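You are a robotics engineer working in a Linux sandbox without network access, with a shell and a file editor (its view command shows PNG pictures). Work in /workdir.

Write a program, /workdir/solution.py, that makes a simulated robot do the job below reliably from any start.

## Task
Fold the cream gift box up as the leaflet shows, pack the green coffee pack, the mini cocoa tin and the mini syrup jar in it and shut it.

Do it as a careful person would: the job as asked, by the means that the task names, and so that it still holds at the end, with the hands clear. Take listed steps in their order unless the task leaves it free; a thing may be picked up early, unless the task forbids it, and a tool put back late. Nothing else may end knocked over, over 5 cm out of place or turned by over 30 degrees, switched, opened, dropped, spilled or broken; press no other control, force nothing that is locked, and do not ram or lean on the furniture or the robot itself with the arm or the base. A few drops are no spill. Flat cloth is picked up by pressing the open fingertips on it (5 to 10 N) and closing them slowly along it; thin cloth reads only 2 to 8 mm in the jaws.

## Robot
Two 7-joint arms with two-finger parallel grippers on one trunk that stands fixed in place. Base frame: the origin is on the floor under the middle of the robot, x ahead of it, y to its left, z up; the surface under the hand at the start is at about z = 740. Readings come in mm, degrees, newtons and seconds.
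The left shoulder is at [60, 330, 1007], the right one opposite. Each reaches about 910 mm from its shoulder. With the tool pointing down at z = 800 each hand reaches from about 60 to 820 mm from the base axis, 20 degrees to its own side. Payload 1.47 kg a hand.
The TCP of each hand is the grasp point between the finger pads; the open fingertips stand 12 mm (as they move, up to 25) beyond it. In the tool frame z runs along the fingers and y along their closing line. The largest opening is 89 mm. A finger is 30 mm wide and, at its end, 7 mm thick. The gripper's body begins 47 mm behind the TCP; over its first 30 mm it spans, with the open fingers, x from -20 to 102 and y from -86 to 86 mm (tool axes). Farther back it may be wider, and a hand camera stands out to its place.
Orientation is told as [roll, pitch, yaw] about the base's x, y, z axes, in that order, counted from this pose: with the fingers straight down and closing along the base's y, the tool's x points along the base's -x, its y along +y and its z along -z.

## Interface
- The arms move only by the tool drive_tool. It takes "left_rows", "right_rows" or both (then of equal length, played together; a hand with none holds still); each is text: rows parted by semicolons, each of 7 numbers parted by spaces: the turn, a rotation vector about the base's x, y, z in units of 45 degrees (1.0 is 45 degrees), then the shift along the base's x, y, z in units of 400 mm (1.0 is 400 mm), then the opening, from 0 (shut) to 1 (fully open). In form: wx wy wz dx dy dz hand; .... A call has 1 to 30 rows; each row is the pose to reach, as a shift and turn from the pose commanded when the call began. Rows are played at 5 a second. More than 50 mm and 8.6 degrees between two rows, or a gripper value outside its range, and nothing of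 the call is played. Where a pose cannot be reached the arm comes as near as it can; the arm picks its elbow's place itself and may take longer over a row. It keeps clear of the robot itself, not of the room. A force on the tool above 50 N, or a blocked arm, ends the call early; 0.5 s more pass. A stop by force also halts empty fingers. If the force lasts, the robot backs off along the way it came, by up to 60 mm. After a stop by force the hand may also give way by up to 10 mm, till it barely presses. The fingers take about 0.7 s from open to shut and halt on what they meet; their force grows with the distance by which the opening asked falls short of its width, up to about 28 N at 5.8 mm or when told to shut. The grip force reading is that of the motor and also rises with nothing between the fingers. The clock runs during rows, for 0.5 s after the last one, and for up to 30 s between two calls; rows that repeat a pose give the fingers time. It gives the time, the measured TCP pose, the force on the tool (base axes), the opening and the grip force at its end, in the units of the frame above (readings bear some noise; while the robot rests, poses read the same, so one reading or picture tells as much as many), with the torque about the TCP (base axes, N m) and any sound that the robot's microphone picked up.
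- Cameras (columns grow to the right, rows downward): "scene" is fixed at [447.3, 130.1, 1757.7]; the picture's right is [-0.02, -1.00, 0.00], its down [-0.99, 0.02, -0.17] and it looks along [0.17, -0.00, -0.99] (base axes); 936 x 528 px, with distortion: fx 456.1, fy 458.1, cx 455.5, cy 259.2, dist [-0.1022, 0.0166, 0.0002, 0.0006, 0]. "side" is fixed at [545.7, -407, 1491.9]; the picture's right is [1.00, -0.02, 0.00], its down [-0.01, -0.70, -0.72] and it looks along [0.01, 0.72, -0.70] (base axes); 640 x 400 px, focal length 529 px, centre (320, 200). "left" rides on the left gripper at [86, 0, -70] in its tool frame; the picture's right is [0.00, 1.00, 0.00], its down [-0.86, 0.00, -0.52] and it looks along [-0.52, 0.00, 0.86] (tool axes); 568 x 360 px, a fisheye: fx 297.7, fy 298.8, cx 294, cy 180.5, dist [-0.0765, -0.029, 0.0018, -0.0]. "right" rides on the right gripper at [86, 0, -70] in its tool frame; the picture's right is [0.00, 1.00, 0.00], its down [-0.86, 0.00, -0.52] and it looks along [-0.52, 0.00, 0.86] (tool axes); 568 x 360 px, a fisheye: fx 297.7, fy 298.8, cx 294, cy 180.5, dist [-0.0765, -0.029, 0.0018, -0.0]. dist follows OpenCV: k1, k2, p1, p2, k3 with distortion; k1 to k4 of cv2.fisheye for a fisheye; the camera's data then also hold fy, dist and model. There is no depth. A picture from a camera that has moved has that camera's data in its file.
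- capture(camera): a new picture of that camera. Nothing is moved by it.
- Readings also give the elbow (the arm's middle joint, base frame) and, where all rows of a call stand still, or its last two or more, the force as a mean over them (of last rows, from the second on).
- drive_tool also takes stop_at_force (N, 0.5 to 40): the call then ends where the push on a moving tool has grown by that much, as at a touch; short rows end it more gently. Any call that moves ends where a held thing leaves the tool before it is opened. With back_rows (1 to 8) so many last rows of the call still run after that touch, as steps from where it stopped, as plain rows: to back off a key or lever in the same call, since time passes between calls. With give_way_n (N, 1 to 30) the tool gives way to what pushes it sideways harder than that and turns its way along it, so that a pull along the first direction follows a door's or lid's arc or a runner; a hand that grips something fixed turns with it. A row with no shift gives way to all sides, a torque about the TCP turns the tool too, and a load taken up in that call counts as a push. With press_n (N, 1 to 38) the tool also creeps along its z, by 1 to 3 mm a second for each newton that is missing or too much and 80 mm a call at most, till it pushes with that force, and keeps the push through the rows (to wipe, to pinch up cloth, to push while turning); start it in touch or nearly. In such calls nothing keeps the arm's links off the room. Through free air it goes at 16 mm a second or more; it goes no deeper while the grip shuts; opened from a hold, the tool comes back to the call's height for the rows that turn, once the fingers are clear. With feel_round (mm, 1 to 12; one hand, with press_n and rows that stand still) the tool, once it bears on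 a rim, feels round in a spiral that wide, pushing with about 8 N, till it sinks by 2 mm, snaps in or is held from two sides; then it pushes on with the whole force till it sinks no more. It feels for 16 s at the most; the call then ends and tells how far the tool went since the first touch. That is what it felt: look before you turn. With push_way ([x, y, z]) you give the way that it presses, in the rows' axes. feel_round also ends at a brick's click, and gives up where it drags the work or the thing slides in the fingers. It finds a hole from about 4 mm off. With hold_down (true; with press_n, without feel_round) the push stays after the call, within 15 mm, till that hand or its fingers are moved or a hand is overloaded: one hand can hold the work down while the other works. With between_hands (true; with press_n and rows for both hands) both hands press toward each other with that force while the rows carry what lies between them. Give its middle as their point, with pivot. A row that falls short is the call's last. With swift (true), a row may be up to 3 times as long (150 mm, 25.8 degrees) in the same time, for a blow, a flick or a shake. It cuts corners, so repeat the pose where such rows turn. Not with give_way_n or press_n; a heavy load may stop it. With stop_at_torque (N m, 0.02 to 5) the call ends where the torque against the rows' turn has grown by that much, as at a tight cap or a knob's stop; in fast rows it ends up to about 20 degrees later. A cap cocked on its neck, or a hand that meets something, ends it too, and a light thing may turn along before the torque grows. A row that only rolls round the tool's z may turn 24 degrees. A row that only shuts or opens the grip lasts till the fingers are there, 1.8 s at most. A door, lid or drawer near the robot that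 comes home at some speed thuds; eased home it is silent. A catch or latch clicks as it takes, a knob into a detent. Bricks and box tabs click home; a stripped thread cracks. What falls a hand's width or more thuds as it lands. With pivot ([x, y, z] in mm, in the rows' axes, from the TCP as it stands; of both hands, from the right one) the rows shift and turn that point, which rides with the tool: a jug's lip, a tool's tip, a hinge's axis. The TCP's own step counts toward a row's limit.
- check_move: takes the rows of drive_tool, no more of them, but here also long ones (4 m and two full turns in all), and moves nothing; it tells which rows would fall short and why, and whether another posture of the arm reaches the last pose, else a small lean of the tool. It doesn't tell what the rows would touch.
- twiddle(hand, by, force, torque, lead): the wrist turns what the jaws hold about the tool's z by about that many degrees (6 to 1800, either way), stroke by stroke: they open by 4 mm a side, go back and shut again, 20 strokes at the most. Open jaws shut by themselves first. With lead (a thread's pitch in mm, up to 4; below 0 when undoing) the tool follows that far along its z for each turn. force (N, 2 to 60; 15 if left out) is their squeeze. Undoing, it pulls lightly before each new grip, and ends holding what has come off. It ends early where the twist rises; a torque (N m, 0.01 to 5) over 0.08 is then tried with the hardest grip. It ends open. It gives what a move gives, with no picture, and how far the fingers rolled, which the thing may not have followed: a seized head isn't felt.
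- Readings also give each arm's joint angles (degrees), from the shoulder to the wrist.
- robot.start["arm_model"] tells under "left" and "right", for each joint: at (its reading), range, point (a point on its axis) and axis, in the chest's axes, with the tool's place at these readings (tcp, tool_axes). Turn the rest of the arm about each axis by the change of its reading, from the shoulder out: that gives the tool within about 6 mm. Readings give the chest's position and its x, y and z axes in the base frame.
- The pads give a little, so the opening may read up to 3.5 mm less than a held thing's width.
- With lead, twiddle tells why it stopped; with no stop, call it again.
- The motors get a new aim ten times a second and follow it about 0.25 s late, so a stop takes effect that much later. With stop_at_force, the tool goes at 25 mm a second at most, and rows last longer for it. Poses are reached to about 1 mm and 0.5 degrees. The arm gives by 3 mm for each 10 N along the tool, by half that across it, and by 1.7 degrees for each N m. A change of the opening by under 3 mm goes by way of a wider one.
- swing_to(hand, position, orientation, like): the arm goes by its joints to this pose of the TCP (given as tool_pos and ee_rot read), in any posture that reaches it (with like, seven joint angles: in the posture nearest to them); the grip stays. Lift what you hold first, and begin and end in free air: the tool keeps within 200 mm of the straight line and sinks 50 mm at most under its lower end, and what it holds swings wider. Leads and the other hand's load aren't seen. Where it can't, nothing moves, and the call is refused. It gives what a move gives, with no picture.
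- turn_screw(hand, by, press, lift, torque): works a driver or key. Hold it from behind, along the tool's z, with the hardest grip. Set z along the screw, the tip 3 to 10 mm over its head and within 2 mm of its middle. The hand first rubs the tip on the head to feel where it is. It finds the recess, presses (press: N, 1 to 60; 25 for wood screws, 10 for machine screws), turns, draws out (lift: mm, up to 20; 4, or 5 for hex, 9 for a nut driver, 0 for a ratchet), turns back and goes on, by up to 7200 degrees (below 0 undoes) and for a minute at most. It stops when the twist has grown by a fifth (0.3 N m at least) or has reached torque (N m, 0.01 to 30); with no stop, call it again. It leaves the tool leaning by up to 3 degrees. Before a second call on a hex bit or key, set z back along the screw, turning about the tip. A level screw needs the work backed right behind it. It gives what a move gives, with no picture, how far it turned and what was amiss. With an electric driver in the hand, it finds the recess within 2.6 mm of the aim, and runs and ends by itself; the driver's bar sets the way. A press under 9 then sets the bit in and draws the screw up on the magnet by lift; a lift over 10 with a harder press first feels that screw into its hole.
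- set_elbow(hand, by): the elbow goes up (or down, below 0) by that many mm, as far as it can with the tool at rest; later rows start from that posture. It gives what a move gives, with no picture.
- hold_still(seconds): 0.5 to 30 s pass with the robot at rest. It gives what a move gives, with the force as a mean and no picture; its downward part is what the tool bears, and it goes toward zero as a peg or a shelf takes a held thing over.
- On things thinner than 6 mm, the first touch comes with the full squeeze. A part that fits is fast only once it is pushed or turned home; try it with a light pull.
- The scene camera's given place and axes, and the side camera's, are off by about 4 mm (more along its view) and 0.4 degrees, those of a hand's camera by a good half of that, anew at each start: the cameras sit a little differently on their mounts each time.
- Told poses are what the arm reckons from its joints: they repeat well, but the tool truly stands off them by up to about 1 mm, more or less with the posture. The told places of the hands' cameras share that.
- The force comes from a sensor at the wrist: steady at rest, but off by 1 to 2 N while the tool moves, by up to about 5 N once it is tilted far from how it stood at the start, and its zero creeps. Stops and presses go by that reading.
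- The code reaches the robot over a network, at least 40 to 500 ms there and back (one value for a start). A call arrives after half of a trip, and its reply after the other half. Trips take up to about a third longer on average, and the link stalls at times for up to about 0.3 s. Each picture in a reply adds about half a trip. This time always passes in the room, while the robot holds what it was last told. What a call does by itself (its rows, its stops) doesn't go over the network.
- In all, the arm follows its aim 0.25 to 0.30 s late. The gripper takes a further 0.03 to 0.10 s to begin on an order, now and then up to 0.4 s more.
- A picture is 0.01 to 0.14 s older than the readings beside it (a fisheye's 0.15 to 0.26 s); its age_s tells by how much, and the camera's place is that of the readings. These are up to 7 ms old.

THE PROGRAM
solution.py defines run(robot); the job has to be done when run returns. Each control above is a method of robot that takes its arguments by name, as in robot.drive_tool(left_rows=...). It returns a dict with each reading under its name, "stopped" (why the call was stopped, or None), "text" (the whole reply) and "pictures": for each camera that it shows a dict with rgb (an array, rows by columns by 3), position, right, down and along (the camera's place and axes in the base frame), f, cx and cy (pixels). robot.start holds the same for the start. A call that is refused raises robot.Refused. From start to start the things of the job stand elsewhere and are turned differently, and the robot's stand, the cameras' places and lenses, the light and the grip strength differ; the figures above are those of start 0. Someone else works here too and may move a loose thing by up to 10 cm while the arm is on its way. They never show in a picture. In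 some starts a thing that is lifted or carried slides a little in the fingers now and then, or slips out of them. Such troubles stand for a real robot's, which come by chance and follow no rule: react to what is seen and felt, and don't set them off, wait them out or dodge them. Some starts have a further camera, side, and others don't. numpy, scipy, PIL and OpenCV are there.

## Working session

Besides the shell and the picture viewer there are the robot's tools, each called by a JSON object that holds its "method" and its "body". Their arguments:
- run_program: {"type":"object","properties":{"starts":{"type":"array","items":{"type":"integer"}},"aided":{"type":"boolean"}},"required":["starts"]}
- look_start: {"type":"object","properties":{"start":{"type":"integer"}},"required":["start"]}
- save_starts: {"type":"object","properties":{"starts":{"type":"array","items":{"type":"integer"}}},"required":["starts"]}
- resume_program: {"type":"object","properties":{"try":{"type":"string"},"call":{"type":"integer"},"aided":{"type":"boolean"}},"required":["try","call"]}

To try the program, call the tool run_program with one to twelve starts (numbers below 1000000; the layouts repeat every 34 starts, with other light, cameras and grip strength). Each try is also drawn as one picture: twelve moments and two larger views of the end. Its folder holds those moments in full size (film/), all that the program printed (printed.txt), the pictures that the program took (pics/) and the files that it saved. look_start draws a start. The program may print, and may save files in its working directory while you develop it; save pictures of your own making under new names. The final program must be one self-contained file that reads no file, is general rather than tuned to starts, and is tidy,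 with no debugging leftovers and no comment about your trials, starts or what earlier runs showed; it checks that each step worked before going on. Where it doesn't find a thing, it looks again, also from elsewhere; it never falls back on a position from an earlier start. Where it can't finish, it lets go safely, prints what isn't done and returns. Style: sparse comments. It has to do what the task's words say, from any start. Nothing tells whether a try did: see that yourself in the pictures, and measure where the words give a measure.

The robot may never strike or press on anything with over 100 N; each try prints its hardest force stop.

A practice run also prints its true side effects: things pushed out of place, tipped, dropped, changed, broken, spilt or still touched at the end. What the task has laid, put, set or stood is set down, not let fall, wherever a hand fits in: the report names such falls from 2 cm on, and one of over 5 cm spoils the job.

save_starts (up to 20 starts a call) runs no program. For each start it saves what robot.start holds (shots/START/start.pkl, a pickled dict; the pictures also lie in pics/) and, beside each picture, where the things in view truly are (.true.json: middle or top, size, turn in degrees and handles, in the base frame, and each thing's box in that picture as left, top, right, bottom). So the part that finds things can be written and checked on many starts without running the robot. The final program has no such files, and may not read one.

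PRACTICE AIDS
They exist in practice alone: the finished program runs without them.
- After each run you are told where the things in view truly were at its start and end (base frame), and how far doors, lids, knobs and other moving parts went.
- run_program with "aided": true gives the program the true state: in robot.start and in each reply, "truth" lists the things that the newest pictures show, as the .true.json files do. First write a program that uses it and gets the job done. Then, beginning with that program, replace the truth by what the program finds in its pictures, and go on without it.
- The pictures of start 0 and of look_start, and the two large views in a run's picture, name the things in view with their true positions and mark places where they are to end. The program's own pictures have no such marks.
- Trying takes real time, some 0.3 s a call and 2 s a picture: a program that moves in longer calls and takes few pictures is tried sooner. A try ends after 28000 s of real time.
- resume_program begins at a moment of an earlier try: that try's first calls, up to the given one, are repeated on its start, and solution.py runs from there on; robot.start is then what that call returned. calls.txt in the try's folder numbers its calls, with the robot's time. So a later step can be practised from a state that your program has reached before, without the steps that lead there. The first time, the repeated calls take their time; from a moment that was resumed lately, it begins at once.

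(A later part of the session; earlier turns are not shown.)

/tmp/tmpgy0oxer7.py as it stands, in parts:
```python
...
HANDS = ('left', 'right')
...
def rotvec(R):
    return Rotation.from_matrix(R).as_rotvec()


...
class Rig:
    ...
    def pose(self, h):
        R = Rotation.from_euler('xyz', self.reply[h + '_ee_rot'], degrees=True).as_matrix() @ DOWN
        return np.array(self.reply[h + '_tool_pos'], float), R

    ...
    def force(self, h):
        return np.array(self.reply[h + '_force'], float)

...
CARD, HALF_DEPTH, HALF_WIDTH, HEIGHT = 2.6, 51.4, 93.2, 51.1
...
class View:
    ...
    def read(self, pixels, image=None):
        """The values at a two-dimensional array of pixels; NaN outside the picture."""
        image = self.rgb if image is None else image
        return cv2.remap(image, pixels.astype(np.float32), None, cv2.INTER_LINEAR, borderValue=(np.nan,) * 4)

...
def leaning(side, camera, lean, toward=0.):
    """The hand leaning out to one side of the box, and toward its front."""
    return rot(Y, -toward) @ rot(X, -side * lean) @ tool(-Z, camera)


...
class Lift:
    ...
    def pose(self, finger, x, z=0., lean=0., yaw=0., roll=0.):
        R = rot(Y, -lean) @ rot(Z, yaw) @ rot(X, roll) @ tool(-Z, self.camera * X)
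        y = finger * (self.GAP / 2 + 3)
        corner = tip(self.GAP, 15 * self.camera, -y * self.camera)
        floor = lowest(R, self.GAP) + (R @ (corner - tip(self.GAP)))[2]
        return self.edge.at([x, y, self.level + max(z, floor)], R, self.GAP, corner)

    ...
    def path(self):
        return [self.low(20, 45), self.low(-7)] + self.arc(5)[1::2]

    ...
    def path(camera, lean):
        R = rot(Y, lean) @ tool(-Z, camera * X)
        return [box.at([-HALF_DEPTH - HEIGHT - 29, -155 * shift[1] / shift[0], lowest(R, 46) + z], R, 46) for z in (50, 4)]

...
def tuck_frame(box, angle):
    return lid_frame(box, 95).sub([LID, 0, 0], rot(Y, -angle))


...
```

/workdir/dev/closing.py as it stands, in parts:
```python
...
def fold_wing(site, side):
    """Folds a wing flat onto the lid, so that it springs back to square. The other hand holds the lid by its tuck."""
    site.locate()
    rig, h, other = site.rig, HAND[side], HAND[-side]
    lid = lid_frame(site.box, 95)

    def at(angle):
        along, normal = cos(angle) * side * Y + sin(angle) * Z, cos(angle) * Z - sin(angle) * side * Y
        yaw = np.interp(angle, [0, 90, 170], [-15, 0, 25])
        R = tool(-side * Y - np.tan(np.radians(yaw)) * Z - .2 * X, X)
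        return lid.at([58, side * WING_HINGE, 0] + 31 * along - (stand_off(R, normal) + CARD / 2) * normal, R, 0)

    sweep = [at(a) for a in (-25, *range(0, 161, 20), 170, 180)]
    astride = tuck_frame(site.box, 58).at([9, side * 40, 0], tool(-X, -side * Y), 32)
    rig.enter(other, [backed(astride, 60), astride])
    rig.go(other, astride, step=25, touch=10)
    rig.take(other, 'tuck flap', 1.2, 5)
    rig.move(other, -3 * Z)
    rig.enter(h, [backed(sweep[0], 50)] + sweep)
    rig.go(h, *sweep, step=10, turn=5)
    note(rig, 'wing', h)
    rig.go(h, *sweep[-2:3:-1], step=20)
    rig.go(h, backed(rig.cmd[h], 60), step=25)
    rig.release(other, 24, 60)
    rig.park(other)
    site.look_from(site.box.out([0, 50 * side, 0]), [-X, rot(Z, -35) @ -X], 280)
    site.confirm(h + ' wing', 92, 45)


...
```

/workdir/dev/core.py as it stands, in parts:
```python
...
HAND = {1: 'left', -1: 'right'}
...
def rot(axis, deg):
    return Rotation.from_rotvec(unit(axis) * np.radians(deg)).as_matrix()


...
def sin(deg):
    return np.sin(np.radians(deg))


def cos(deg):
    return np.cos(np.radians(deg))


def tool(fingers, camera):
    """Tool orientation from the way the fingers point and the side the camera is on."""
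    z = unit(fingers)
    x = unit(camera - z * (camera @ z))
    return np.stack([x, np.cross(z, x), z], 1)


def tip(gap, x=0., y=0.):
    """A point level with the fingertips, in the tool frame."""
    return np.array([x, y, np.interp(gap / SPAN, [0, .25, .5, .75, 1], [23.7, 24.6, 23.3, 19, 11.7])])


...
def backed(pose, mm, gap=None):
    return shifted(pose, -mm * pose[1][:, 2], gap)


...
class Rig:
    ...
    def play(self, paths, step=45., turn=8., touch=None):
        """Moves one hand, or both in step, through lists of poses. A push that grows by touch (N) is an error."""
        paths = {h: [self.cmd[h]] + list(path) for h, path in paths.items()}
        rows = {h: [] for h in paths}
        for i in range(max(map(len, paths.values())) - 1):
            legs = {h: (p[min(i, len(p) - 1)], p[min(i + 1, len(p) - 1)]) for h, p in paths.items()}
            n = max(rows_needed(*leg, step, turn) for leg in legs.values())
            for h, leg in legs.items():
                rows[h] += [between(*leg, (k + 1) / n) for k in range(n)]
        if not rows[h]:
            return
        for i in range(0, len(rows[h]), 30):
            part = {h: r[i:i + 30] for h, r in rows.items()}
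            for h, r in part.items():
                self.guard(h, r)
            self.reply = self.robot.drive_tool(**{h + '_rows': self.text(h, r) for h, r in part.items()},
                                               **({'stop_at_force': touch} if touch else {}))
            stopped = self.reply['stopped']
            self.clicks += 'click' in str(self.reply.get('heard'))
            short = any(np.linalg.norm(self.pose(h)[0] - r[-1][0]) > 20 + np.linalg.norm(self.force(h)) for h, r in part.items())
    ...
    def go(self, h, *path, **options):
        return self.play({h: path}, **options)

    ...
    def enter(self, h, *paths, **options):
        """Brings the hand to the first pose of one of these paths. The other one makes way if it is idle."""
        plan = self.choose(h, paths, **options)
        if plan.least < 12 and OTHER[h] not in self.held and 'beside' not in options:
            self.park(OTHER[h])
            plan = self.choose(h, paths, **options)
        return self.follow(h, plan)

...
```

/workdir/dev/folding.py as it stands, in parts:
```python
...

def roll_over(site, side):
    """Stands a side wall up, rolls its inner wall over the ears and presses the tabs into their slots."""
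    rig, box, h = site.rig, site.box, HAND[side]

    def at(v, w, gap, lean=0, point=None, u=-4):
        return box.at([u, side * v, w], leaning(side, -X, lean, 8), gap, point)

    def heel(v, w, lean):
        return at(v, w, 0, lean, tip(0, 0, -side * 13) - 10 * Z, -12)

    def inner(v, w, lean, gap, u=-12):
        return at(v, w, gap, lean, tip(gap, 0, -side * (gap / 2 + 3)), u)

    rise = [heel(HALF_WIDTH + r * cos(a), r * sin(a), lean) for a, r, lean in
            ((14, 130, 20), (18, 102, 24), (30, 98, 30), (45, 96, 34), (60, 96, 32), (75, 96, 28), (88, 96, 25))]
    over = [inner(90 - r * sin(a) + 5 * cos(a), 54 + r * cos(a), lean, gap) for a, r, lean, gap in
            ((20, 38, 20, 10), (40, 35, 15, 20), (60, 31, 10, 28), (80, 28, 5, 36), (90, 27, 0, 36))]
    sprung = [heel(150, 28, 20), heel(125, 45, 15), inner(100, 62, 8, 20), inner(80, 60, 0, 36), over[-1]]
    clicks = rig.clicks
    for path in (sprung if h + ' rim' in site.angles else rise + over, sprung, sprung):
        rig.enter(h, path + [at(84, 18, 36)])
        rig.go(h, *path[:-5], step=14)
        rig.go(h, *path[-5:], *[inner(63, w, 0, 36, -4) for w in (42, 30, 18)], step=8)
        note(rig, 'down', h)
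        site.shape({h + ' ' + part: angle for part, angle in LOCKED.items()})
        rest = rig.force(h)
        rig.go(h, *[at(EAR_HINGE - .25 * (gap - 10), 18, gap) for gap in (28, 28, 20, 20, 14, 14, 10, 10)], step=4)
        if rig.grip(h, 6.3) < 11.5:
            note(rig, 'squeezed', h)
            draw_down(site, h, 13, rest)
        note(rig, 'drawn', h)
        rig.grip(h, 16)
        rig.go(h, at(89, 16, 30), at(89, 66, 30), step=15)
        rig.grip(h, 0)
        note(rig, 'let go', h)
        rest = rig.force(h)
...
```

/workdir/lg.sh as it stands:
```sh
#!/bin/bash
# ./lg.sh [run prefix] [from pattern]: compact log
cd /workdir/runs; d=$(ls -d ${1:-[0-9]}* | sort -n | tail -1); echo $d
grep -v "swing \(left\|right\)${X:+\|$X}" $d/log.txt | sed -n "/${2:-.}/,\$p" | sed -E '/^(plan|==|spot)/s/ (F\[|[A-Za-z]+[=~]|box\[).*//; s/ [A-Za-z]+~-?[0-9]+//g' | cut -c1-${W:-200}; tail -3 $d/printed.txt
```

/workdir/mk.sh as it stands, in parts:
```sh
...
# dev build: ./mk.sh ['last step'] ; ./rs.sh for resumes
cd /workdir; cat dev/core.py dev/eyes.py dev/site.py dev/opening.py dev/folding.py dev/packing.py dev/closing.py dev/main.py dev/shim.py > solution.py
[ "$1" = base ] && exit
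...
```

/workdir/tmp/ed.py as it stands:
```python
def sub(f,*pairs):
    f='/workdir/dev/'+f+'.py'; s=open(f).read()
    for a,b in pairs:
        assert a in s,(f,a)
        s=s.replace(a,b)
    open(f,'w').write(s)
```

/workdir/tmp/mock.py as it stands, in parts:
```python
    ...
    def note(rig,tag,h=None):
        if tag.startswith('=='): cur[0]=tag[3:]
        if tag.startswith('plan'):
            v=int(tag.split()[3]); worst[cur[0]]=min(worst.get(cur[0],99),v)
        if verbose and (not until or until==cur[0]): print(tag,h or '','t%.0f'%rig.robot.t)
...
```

```bash
cd /workdir; for s in 2 4 9; do X='^plan [0-9] least [1-9][0-9]\|^spot\|^take\|^locate\|^rear\|^front\|^squeezed\|^let go\|^wing\|^tipped\|^level' W=150 ./lg.sh 054_start$s | sed -E 's/ (Lfe|Lbe|Rfe|Rbe|Lo|Ro)=(89|90)//g; s/ c[0-9]+ t/ t/; s/ gap[0-9./]+//; s/ box\[.*//' | awk '/^== pack the coffee/{p=1} {if(p) gsub(/ (F|B|Lt|Li|Rt|Ri|Lw|Rw)=[0-9]+/,""); print}' | grep -v "^==\|click" | cut -c1-120; done
```

```text
054_start2
survey [96.5 96.4 99.4] [-0.3  2.3 -2.3 -0.3  0.  -0. ] [-0.8 -1.8 -5.2 -0.2 -0.   0.1] t32 
edge at 5.0 L t109 F[ 8.8 -0.4 -0.3] F=2
lifted L t121 F[ 0.4 -0.1 -0.4] F=56
gauge front 57 (113/38) t132 F=56
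gauge front 57 (113/35) t132 F=56
gauge front 54 (7/6) t175 F=51
pushed L t245 F[ 8.3 -0.6 20.8] F=44 B=140 lid=4 tuck=-4 Lbe=-5
gauge back 66 (47/3) t252 F=90 B=67
risen L t288 F[1.1 0.2 0.5] F=58 Lfe=86 Lbe=86 Lo=84 Lt=7 Li=6
gauge left wall 38 (93/27) t293 F=90 B=64 Lfe=84 Lo=37
risen R t348 F[ 0.4 -0.6  0.5] F=57 Lfe=79 Lbe=76 Lo=37 Rfe=86 Rbe=86 Ro=84 Rt=7 Ri=6
gauge right wall 36 (9/8) t353 F=90 B=64 Lfe=84 Lbe=76 Lo=36 Rfe=84 Ro=38
ears R t388 F[2.5 0.4 8.1] F=91 Lfe=85 Lbe=77 Lo=29 Ro=32
gauge back 84 (264/1) t388 F=91 Lfe=85 Lbe=77 Lo=30 Ro=32
gauge front 90 (29/2) t394 F=91 B=86 Lfe=85 Ro=32
down L t413 F[ 1.  -1.   1.9] Lt=98 Li=60 Ro=32
drawn L t426 F[ 1.5 -2.4  8.8] Lt=84 Li=97 Rfe=88 Ro=29
rim at 56.3 L t439 F[-0.4  1.2 11. ] Lt=84 Li=96 Ro=29
plan 0 least 9 swing L t441
down R t481 F[0.4 0.7 2. ] Lt=84 Li=97 Ro=88 Rt=89 Ri=64
drawn R t492 F[1.1 2.1 6. ] Lt=84 Li=97 Rt=81 Ri=99
rim at 57.0 R t504 F[-1.  -1.4 10.8] Lt=84 Li=97 Rfe=91 Rt=81 Ri=98
down at -2.0 L t559 F[-1.2  0.9  4.6]
down at 4.0 L t600 F[-1.3  0.8  3.5]
down at -2.0 L t641 F[-1.7  1.4  3.9]
gauge right wing 92 (27/12) t723 tuck=53
gauge left wing 92 (9/1) t779 tuck=53
lid R t810 F[-1.   0.3  2.8] lid=59 tuck=110
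lid R t812 F[-1.7  0.3  3. ] lid=64 tuck=105
lid R t814 F[-2.6 -1.   3.5] lid=68 tuck=96
lid R t815 F[ 1.5 -0.7  3.5] lid=68 tuck=96
lid R t817 F[ 0.8 -0.3  3. ] lid=79 tuck=95
lid R t818 F[-0.5 -0.6  2.5] lid=89 tuck=90
lid angle 88 [64.  64.1 61.5 54.4 53.1 46.9 46.8 46.6] t836 lid=89 tuck=90
The box is folded, packed and shut.
054_start4
survey [97.  95.5 98.9] [-0.8 -0.5  5.2 -0.2 -0.2  0. ] [-0.3  0.8  0.  -0.1  0.1  0.1] t26 
edge at 6.5 R t63 F[-8.3 -2.3  2.1] 
lifted R t74 F[0.1 0.6 0.4] F=56
gauge front 56 (84/21) t89 F=56
gauge front 56 (85/21) t89 F=56
pushed L t148 F[ 7.2  0.8 19. ] F=44 B=140 lid=4 tuck=-4 Lbe=-5
gauge back 66 (98/9) t154 F=90 B=66
plan 0 least 8 L t154
risen L t181 F[0.2 0.7 0.6] F=58 Lfe=85 Lbe=85 Lo=82 Lt=8 Li=7
gauge left wall 36 (113/35) t186 F=89 B=62 Lfe=83 Lo=35
plan 0 least 2 swing L t186
risen R t234 F[ 0.8 -1.8 -0.8] F=58 Lfe=77 Lbe=74 Lo=34 Rfe=85 Rbe=86 Ro=83 Rt=8 Ri=7
gauge right wall 36 (26/21) t238 F=89 B=62 Lfe=83 Lbe=74 Lo=33 Rfe=83 Ro=36
ears R t262 F[-0.6  0.7  8.2] F=91 Lfe=84 Lbe=74 Lo=31 Ro=33
gauge back 84 (61/2) t262 F=91 Lfe=84 Lbe=74 Lo=31 Ro=33
gauge front 90 (65/0) t266 F=91 B=84 Lfe=84 Ro=33
down L t281 F[ 0.2 -1.7  1.7] Lo=88 Lt=94 Li=58 Ro=33
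drawn L t290 F[ 1.6 -1.3  7. ] Lt=82 Li=99 Ro=32
rim at 56.4 L t298 F[-1.1 -0.3 10.5] Lt=85 Li=94 Ro=32
down R t332 F[-0.3  1.1  2.4] Lt=85 Li=95 Rt=89 Ri=62
   ! call 196 stopped in row 11 (right hand): the held thing left the tool; the commanded pose is now th {}
drawn R t341 F[-0.5  1.8 10.7] Lt=85 Li=95 Rt=79 Ri=101
rim at 56.7 R t351 F[ 0.6  0.2 11.4] Lt=85 Li=95 Rfe=91 Rt=82 Ri=98
down at 0.0 L t390 F[0.1 0.  2. ]
down at 2.0 L t424 F[-1.8 -0.3  7.4]
down at -2.0 L t456 F[-0.4  1.1  4.3]
gauge right wing 93 (18/0) t525 tuck=53
gauge left wing 90 (30/14) t570 tuck=53
lid R t594 F[-1.8  0.4  4.2] lid=58 tuck=113
lid R t596 F[-1.3  1.8  3.6] lid=65 tuck=106
lid R t597 F[-2.3  0.8  5.8] lid=68 tuck=96
lid R t598 F[0.8 0.8 4.2] lid=70 tuck=96
lid R t600 F[-0.4  1.1  3.9] lid=79 tuck=95
lid R t600 F[-0.2  0.7  3.1] lid=90 tuck=89
lid angle 88 [98.  98.  91.6 85.9 82.5 81.8 79.  62.8] t614 lid=90 tuck=89
The box is folded, packed and shut.
054_start9
survey [81.3 83.  88.7] [ 0.9 -1.   5.1 -0.1  0.1  0.2] [-0.3 -0.1  2.7  0.1  0.  -0.2] t28 
edge at 6.5 R t69 F[-8.3 -5.6  3.7] 
lifted R t80 F[-0.2  0.3 -0.2] F=55
gauge front 56 (77/7) t99 F=55
gauge front 56 (77/7) t99 F=55
pushed L t163 F[ 9.5  0.3 18.8] F=44 B=140 lid=4 tuck=-4 Lbe=-5
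gauge back 66 (101/12) t169 F=90 B=67
risen L t200 F[-0.4  0.9  0. ] F=58 Lfe=85 Lbe=86 Lo=83 Lt=7 Li=6
gauge left wall 39 (101/20) t205 F=89 B=63 Lfe=83 Lo=36
risen R t257 F[ 0.1 -0.7 -0.4] F=58 Lfe=79 Lbe=76 Lo=36 Rfe=85 Rbe=85 Ro=82 Rt=7 Ri=6
gauge right wall 36 (18/13) t261 F=89 B=62 Lfe=83 Lbe=76 Lo=35 Rfe=83 Ro=35
ears R t286 F[1.8 1.1 6.9] F=91 Lfe=85 Lbe=76 Lo=30 Ro=31
gauge back 87 (49/1) t286 F=91 Lfe=85 Lbe=76 Lo=30 Ro=31
gauge front 81 (11/2) t291 F=91 B=86 Lfe=85 Ro=31
down L t308 F[-0.1 -1.8  1.4] Lt=98 Li=53 Ro=31
drawn L t317 F[ 2.2 -2.1  7. ] Lt=81 Li=100 Ro=31
rim at 56.7 L t327 F[ 1.4  0.2 10.1] Lt=87 Li=92 Ro=31
down R t364 F[0.4 0.9 1.7] Lt=87 Li=93 Rt=89 Ri=62
drawn R t374 F[0.9 0.8 8.6] Lt=87 Li=93 Rt=80 Ri=100
rim at 56.6 R t384 F[-1.3 -0.6 10.7] Lt=87 Li=93 Rt=82 Ri=97
down at -2.0 L t431 F[-2.1  0.6  7.2]
plan 0 least -500 L t434
Trouble in the step "pack the coffee pack": the left arm has no room for its next move
down at -2.0 L t474 F[-1.1  0.   3.6]
down at -2.0 L t507 F[-1.2 -0.7  3.5]
down at 4.0 L t546 F[-1.6  0.3  3.9]
down at -2.0 L t581 F[-1.2  1.1  4. ]
gauge right wing 92 (11/0) t653 tuck=54
gauge left wing 93 (26/1) t701 tuck=54
lid R t726 F[-1.5 -1.   4.1] lid=57 tuck=117
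lid R t728 F[-1.   0.7  1.2] lid=64 tuck=104
lid R t729 F[-0.7 -0.6  1.9] lid=69 tuck=100
lid R t731 F[1.5 0.4 3.2] lid=67 tuck=96
lid R t732 F[0.2 0.2 2.5] lid=78 tuck=96
lid R t733 F[-0.4 -0.4  1.7] lid=89 tuck=90
plan 2 least 9 R t738
lid angle 88 [65.1 64.1 64.1 58.5 59.  52.  54.  54.1] t748 lid=89 tuck=90
The box is folded, packed and shut.
```

```bash
cd /workdir; python3 - <<'P'
import sys; sys.path.insert(0,'tmp')
from ed import sub
sub('core',("""            short = any(np.linalg.norm(self.pose(h)[0] - r[-1][0]) > 20 + np.linalg.norm(self.force(h)) for h, r in part.items())
            for h, r in part.items():
                self.cmd[h] = (*self.pose(h), r[-1][2]) if stopped or short else r[-1]
""","""            self.cmd.update({h: r[-1] for h, r in part.items()})
            short = any(self.astray(h) > 20 for h in part)
            for hand in HANDS:
                if stopped and hand in part or self.astray(hand) > 4:
                    note(self, 'resync %.1f' % self.astray(hand), hand)
                    self.cmd[hand] = (*self.pose(hand), self.cmd[hand][2])
"""),
("""    def play(self, paths,""","""    def astray(self, h):
        \"\"\"How much farther a hand is from its commanded pose than its load accounts for.\"\"\"
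        (p, R), (aim, aimed, _) = self.pose(h), self.cmd[h]
        return np.linalg.norm(p - aim) + 100 * np.linalg.norm(rotvec(R @ aimed.T)) - np.linalg.norm(self.force(h))

    def play(self, paths,"""))
sub('folding',("13 if rig.clicks > clicks else 26","20 if rig.clicks > clicks else 28"))
P
sed -n 60,100p tmp/sim.py; for a in "6 lock the left wall" "22 lock the right wall" "0 lock the right wall"; do set -- $a; n=$1; shift; THR=12 OMP_NUM_THREADS=1 python3 tmp/mock.py v $n "$*" | cut -c1-200; done
```

```text
    def swing_to(s,hand,position,orientation,like):
        s.c[hand]=(np.array(position),Rotation.from_euler('xyz',orientation,degrees=True).as_matrix()@DOWN,s.c[hand][2]); s.q[hand]=np.array(like); s.t+=5; return s.reply()
    def hold_still(s,seconds): return s.reply()
def mocked(run,i=-1):
    import solution
    solution.snap=lambda *a:None; solution.st=lambda *a:None; solution.print=print
    return Rig(Mock(fromlog(run,i).reply))
def why2(rig,h,q,transit=False):
    arm=rig.arm[h]; c,r,n=arm.spheres(q),arm.RADII,arm.LINKS
    apart=np.linalg.norm(c[:,None]-rig.others[:,None],axis=3)-r[:,None]-r-20; apart[:,n:,n:]+=35 if transit else 60
    lim=3*np.minimum(q-arm.low,arm.high-q)
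    d={'lim%d'%(lim.argmin()+1):lim.min(),'wall%d'%(c[:,1]+r).argmax():(rig.wall-c[:,1]-r).min(),'table':(c[:n,2]-r[:n]-TABLE).min(),'apart%s'%(tuple(map(int,np.unravel_index(apart.argmin(),apart.shape)[1:])),):apart.min(),'sing':3*np.hypot(q[[1,5]],(np.abs(q[[2,4]])-90)/2).min()-30}
    d['mast']=(np.linalg.norm(c[:,:2]-MAST,axis=1)-r-35).min()
    if rig.leaflet: d['leaflet']=(rig.from_leaflet(c)-r).min()
    if transit:
        d['low']=(c[:,2]-r-TABLE-25).min()
        for k,(f,lo,hi) in enumerate(rig.solids): p=f.into(c); d['solid%d'%k]=(np.linalg.norm(p-np.clip(p,lo,hi),axis=1)-r+10).min()
    k=min(d,key=d.get); return d[k],k
def along(rig,h,q,path,transit=False):
    w=(1e9,'',0); P=dense(path,45,15)
    for j,p in enumerate(P):
        q,miss,_=rig.arm[h].ik(q,*p[:2]); v,k=why2(rig,h,q,transit) if miss<2 else (-500,'reach')
        if v<w[0]: w=(v,k,j)
    return '%.0f %s @%d/%d'%(*w,len(P))
def explain(rig,h,path):
    print(' now',rig.joints(h).round(),why2(rig,h,rig.joints(h)),why2(rig,h,rig.joints(h),True),'up',along(rig,h,rig.joints(h),[rig.cmd[h],raised(rig.cmd[h],180)]))
    print(' first',path[0][0].round(),'other',rig.joints(OTHER[h]).round())
    w=raised(path[0],180)
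    for q in rig.arm[h].postures(*w[:2]): print('  ',q.round(),along(rig,h,q,[w,w],True),'|',along(rig,h,q,[w]+path))
== lock the left wall  t222
plan 0 least 43 swing right t222
ears right t237
LOW left -8.754870058631539 0 1
 now [  0. -34.  47. 157.  40.  50. 106.] (np.float64(51.924111293373414), 'apart(12, 10)') (np.float64(43.95654794263314), 'solid0') up 47 apart(12, 10) @1/2
 first [311. 254. 780.] other [  21.    3.   22.  154.  -26.   18. -112.]
   [ -6. -51.   7. 168.  31.  59. 163.] 36 lim7 @0/1 | -149 lim7 @15/16
   [  9. -52.  -7. 169.  17.  55. 174.] 2 lim7 @0/1 | -175 lim7 @15/16
   [  23.  -55.  -22.  169.    1.   53. -174.] -11 wall3 @0/1 | -65 lim7 @5/16
   [  35.  -60.  -35.  169.  -15.   54. -161.] -69 wall4 @0/1 | -80 wall4 @6/16
   [  47.  -69.  -46.  168.  -31.   59. -149.] -126 wall4 @0/1 | -124 wall4 @6/16
   [  58.  -81.  -55.  166.  -45.   69. -137.] -170 wall4 @0/1 | -174 wall4 @6/16
   [-22. -54.  22. 166.  42.  67. 153.] 44 lim4 @0/1 | -59 lim7 @15/16
   [-38. -61.  34. 165.  52.  78. 144.] 49 lim4 @0/1 | -13 lim7 @14/16
   [-54. -72.  43. 163.  61.  92. 136.] 8 mast @0/1 | -37 mast @15/16
   [-68. -85.  48. 162.  67. 109. 129.] -5 mast @0/1 | -44 mast @15/16
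   [ -81. -100.   48.  160.   72.  126.  123.] 28 mast @0/1 | -60 mast @11/16
plan 0 least -9 swing left t240
 6 home [325.  18.] t240 cpu17 low {'lock the left wall': -9} ['FAIL lock the left wall: the left arm has no room for its next move']
== lock the right wall  t245
LOW left -0.11856742546498822 0 1
 now [-62. -66.  85. 126.  69.  72. 173.] (np.float64(5.2648873532586435), 'lim7') (np.float64(5.2648873532586435), 'lim7') up -0 lim7 @1/2
 first [412.  48. 849.] other [  63.   14.  -32.  144.    9.   17. -157.]
   [  38.   -7.    4.  137.  -16.   39. -126.] 47 apart(15, 10) @0/1 | 59 apart(15, 10) @0/4
   [  57.   -8.  -15.  137.  -20.   40. -123.] 47 apart(15, 10) @0/1 | 59 apart(15, 10) @0/4
   [  77.   -9.  -34.  137.  -24.   41. -120.] 43 wall3 @0/1 | 51 sing @1/4
   [  96.  -12.  -53.  136.  -31.   43. -116.] 29 wall3 @0/1 | 19 sing @1/4
   [ 113.  -19.  -67.  135.  -41.   48. -108.] 4 wall3 @0/1 | -2 sing @1/4
   [124. -33. -75. 133. -55.  58. -99.] -27 wall3 @0/1 | -17 wall3 @0/4
   [  18.   -8.   24.  137.  -12.   39. -129.] 47 apart(15, 10) @0/1 | 59 apart(15, 10) @0/4
   [  -1.  -10.   43.  138.   -6.   38. -134.] 47 apart(15, 10) @0/1 | 35 sing @1/4
   [ -18.  -15.   60.  138.    4.   38. -141.] 34 sing @0/1 | -4 sing @1/4
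   [ -31.  -24.   71.  137.   19.   40. -152.] 47 apart(15, 10) @0/1 | 24 sing @1/4
   [ -39.  -37.   77.  136.   37.   46. -165.] 30 lim7 @0/1 | 15 lim7 @3/4
plan 0 least -0 swing left t245
22 home [445. -42.] t245 cpu10 low {'lock the left wall': 7, 'lock the right wall': 0} ['FAIL lock the right wall: the left arm has no room for its next move']
== lock the right wall  t244
LOW left 2.0063964792469164 0 1
 now [-66. -65.  87. 123.  68.  71. 172.] (np.float64(7.663316586167156), 'lim7') (np.float64(7.663316586167156), 'lim7') up 2 lim7 @1/2
 first [435.  51. 849.] other [   5.   16.   20.  138.  -26.   21. -132.]
   [  34.   -5.    6.  134.  -16.   39. -129.] 47 apart(15, 10) @0/1 | 59 apart(15, 10) @0/4
   [  54.   -5.  -14.  134.  -18.   39. -127.] 47 apart(15, 10) @0/1 | 59 apart(15, 10) @0/4
   [  74.   -6.  -33.  134.  -21.   40. -125.] 47 apart(15, 10) @0/1 | 54 sing @0/4
   [  93.   -8.  -52.  134.  -25.   41. -122.] 31 sing @0/1 | 23 sing @0/4
   [ 111.  -13.  -69.  133.  -34.   44. -116.] 20 sing @0/1 | -8 sing @0/4
   [ 123.  -25.  -78.  132.  -48.   52. -106.] -9 wall3 @0/1 | 6 wall3 @0/4
   [  14.   -5.   25.  135.  -13.   39. -131.] 47 apart(15, 10) @0/1 | 59 apart(15, 10) @0/4
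   [  -5.   -7.   45.  135.   -9.   38. -134.] 41 sing @0/1 | 36 sing @0/4
   [ -24.  -11.   63.  135.   -1.   38. -139.] 22 sing @0/1 | 2 sing @0/4
   [ -37.  -19.   75.  135.   13.   39. -150.] 32 sing @0/1 | 18 sing @0/4
   [ -44.  -32.   80.  133.   32.   43. -163.] 35 lim7 @0/1 | 19 lim7 @3/4
plan 0 least 2 swing left t244
plan 0 least 51 swing right t257
down right t272
squeezed right t276
drawn right t278
let go right t282
rim at 57.0 right t284
plan 0 least 61 swing right t287
 0 home [467. -39.] t295 cpu6 low {'lock the left wall': 10, 'lock the right wall': 2} []
```

```bash
cd /workdir; python3 - <<'P'
import sys; sys.path.insert(0,'tmp')
from ed import sub
s=open('dev/folding.py').read()
a=s.index('def roll_over'); b=s.index("        note(rig, 'down', h)")
s=s[:a]+'''def roll_over(site, side):
    """Stands a side wall up, rolls its inner wall over the ears and presses the tabs into their slots."""
    rig, box, h = site.rig, site.box, HAND[side]

    def at(v, w, gap, lean=0, point=None, u=-4, yaw=0):
        return box.at([u, side * v, w], leaning(side, rot(Z, side * yaw) @ -X, lean, 8), gap, point)

    def heel(v, w, lean, yaw):
        return at(v, w, 0, lean, tip(0, 0, -side * (13 + yaw / 15)) - 10 * Z, -12, yaw)

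    def inner(v, w, lean, gap, u=-12, yaw=0):
        return at(v, w, gap, lean, tip(gap, 0, -side * (gap / 2 + 3)), u, yaw)

    def approach(yaw):
        if h + ' rim' in site.angles:
            return [heel(150, 28, 20, yaw), heel(125, 45, 15, yaw / 2), inner(100, 62, 8, 20), inner(80, 60, 0, 36)]
        rise = [heel(HALF_WIDTH + r * cos(a), r * sin(a), lean, yaw * min(1, 1.4 - a / 100)) for a, r, lean in
                ((14, 130, 20), (18, 102, 24), (30, 98, 30), (45, 96, 34), (60, 96, 32), (75, 96, 28), (88, 96, 25))]
        return rise + [inner(90 - r * sin(a) + 5 * cos(a), 54 + r * cos(a), lean, gap, yaw=yaw * max(60 - a, 0) / 130)
                       for a, r, lean, gap in ((20, 38, 20, 10), (40, 35, 15, 20), (60, 31, 10, 28), (80, 28, 5, 36))]

    down = [inner(63, 54, 0, 36), *[inner(63, w, 0, 36, -4) for w in (42, 30, 18)]]
    clicks = rig.clicks
    for attempt in range(3):
        path = rig.enter(h, *[approach(yaw) + down for yaw in (0, 25, 50)], later=[at(89, 100, 0)]).path
        rig.go(h, *path[:-8], step=14)
        rig.go(h, *path[-8:], step=8)
'''+s[b:]
open('dev/folding.py','w').write(s)
sub('closing',("""    astride = tuck_frame(site.box, 58).at([9, side * 40, 0], tool(-X, -side * Y), 32)
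    rig.enter(other, [backed(astride, 60), astride])
    rig.go(other, astride, step=25, touch=10)
""","""    holds = [tuck_frame(site.box, 58).at([9, side * v, 0], tool(-X, -side * Y), 32) for v in (40, 0, -40)]
    rig.go(other, rig.enter(other, *[[backed(hold, 60), hold] for hold in holds]).path[1], step=25, touch=10)
"""))
sub('core',("        if not rows[h]:\n            return\n","        if not rows[h]:\n            return\n"))
P
grep -n "for i in range(max" -B3 -A8 dev/core.py; OMP_NUM_THREADS=1 python3 tmp/mock.py 6 31 22 0 20 5 33 18
```

```text
238-        """Moves one hand, or both in step, through lists of poses. A push that grows by touch (N) is an error."""
239-        paths = {h: [self.cmd[h]] + list(path) for h, path in paths.items()}
240-        rows = {h: [] for h in paths}
241:        for i in range(max(map(len, paths.values())) - 1):
242-            legs = {h: (p[min(i, len(p) - 1)], p[min(i + 1, len(p) - 1)]) for h, p in paths.items()}
243-            n = max(rows_needed(*leg, step, turn) for leg in legs.values())
244-            for h, leg in legs.items():
245-                rows[h] += [between(*leg, (k + 1) / n) for k in range(n)]
246-        if not rows[h]:
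247-            return
248-        for i in range(0, len(rows[h]), 30):
249-            part = {h: r[i:i + 30] for h, r in rows.items()}
 6 home [325.  18.] t240 cpu15 low {'lock the left wall': -4} ['FAIL lock the left wall: the left arm has no room for its next move']
31 home [344.  14.] t238 cpu9 low {'lock the left wall': -8} ['FAIL lock the left wall: the left arm has no room for its next move']
22 home [445. -42.] t216 cpu7 low {'lock the left wall': -2} ['FAIL lock the left wall: the left arm has no room for its next move']
 0 home [467. -39.] t503 cpu12 low {'lock the left wall': 11, 'lock the right wall': 7} []
20 home [466. 116.] t455 cpu13 low {'shut the lid': -9} ['FAIL shut the lid: the right arm has no room for its next move']
 5 home [448. -35.] t530 cpu16 low {'turn in the right ears': 3, 'lock the left wall': 8, 'lock the right wall': 3} []
33 home [466.  18.] t525 cpu15 low {'turn in the right ears': 10, 'shut the lid': 2} []
18 home [463. -36.] t492 cpu12 low {'lock the right wall': 8} []
```

```bash
cd /workdir; ls; ls dev tmp | head -80; wc -l dev/*.py; cat mk.sh; cat rs.sh
```

```text
__pycache__
dev
dev_ctx4
last.sh
lg.sh
mk.sh
pics
rs.sh
runs
shots
solution.py
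start0
tmp
dev:
closing.py
core.py
eyes.py
folding.py
main.py
opening.py
packing.py
shim.py
site.py

tmp:
a.png
an.py
b.png
cam.py
ed.py
jl.py
joints.txt
kin.py
lay.py
layouts.pkl
lidchk.py
log.txt
m0.png
m1.png
m2.png
mock.py
mock_all.txt
o0.png
o1.png
ov.py
run.new
run.txt
sim.py
summ.py
t.py
  117 dev/closing.py
  486 dev/core.py
  245 dev/eyes.py
  209 dev/folding.py
   56 dev/main.py
  289 dev/opening.py
  104 dev/packing.py
   86 dev/shim.py
  160 dev/site.py
 1752 total
#!/bin/bash
# dev build: ./mk.sh ['last step'] ; ./rs.sh for resumes
cd /workdir; cat dev/core.py dev/eyes.py dev/site.py dev/opening.py dev/folding.py dev/packing.py dev/closing.py dev/main.py dev/shim.py > solution.py
[ "$1" = base ] && exit
[ -n "$1" ] && echo "LAST='$1'" >> solution.py
cat >> solution.py <<'Q'
def run(robot):
    try: work(Site(Rig(Spy(robot))))
    except Done: pass
Q
python3 -m py_compile solution.py
#!/bin/bash
# ./rs.sh RUNDIR CALL ['last step' | -]   ('-': body of test(site,rig) from stdin)
cd /workdir; ./mk.sh base
echo "STATE='$(base64 -w0 runs/$1/state_$2.pkl)'" >> solution.py
if [ "$3" = - ]; then cat > tmp/run.txt; cat tmp/run.txt >> solution.py; cat >> solution.py <<'Q'
def run(robot):
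    site,_=load_state(robot,STATE); test(site,site.rig)
Q
else [ -n "$3" ] && echo "LAST='$3'" >> solution.py
cat >> solution.py <<'Q'
def run(robot):
    global FIRST
    site,FIRST=load_state(robot,STATE)
    try: work(site)
    except Done: pass
Q
fi; python3 -m py_compile solution.py
```

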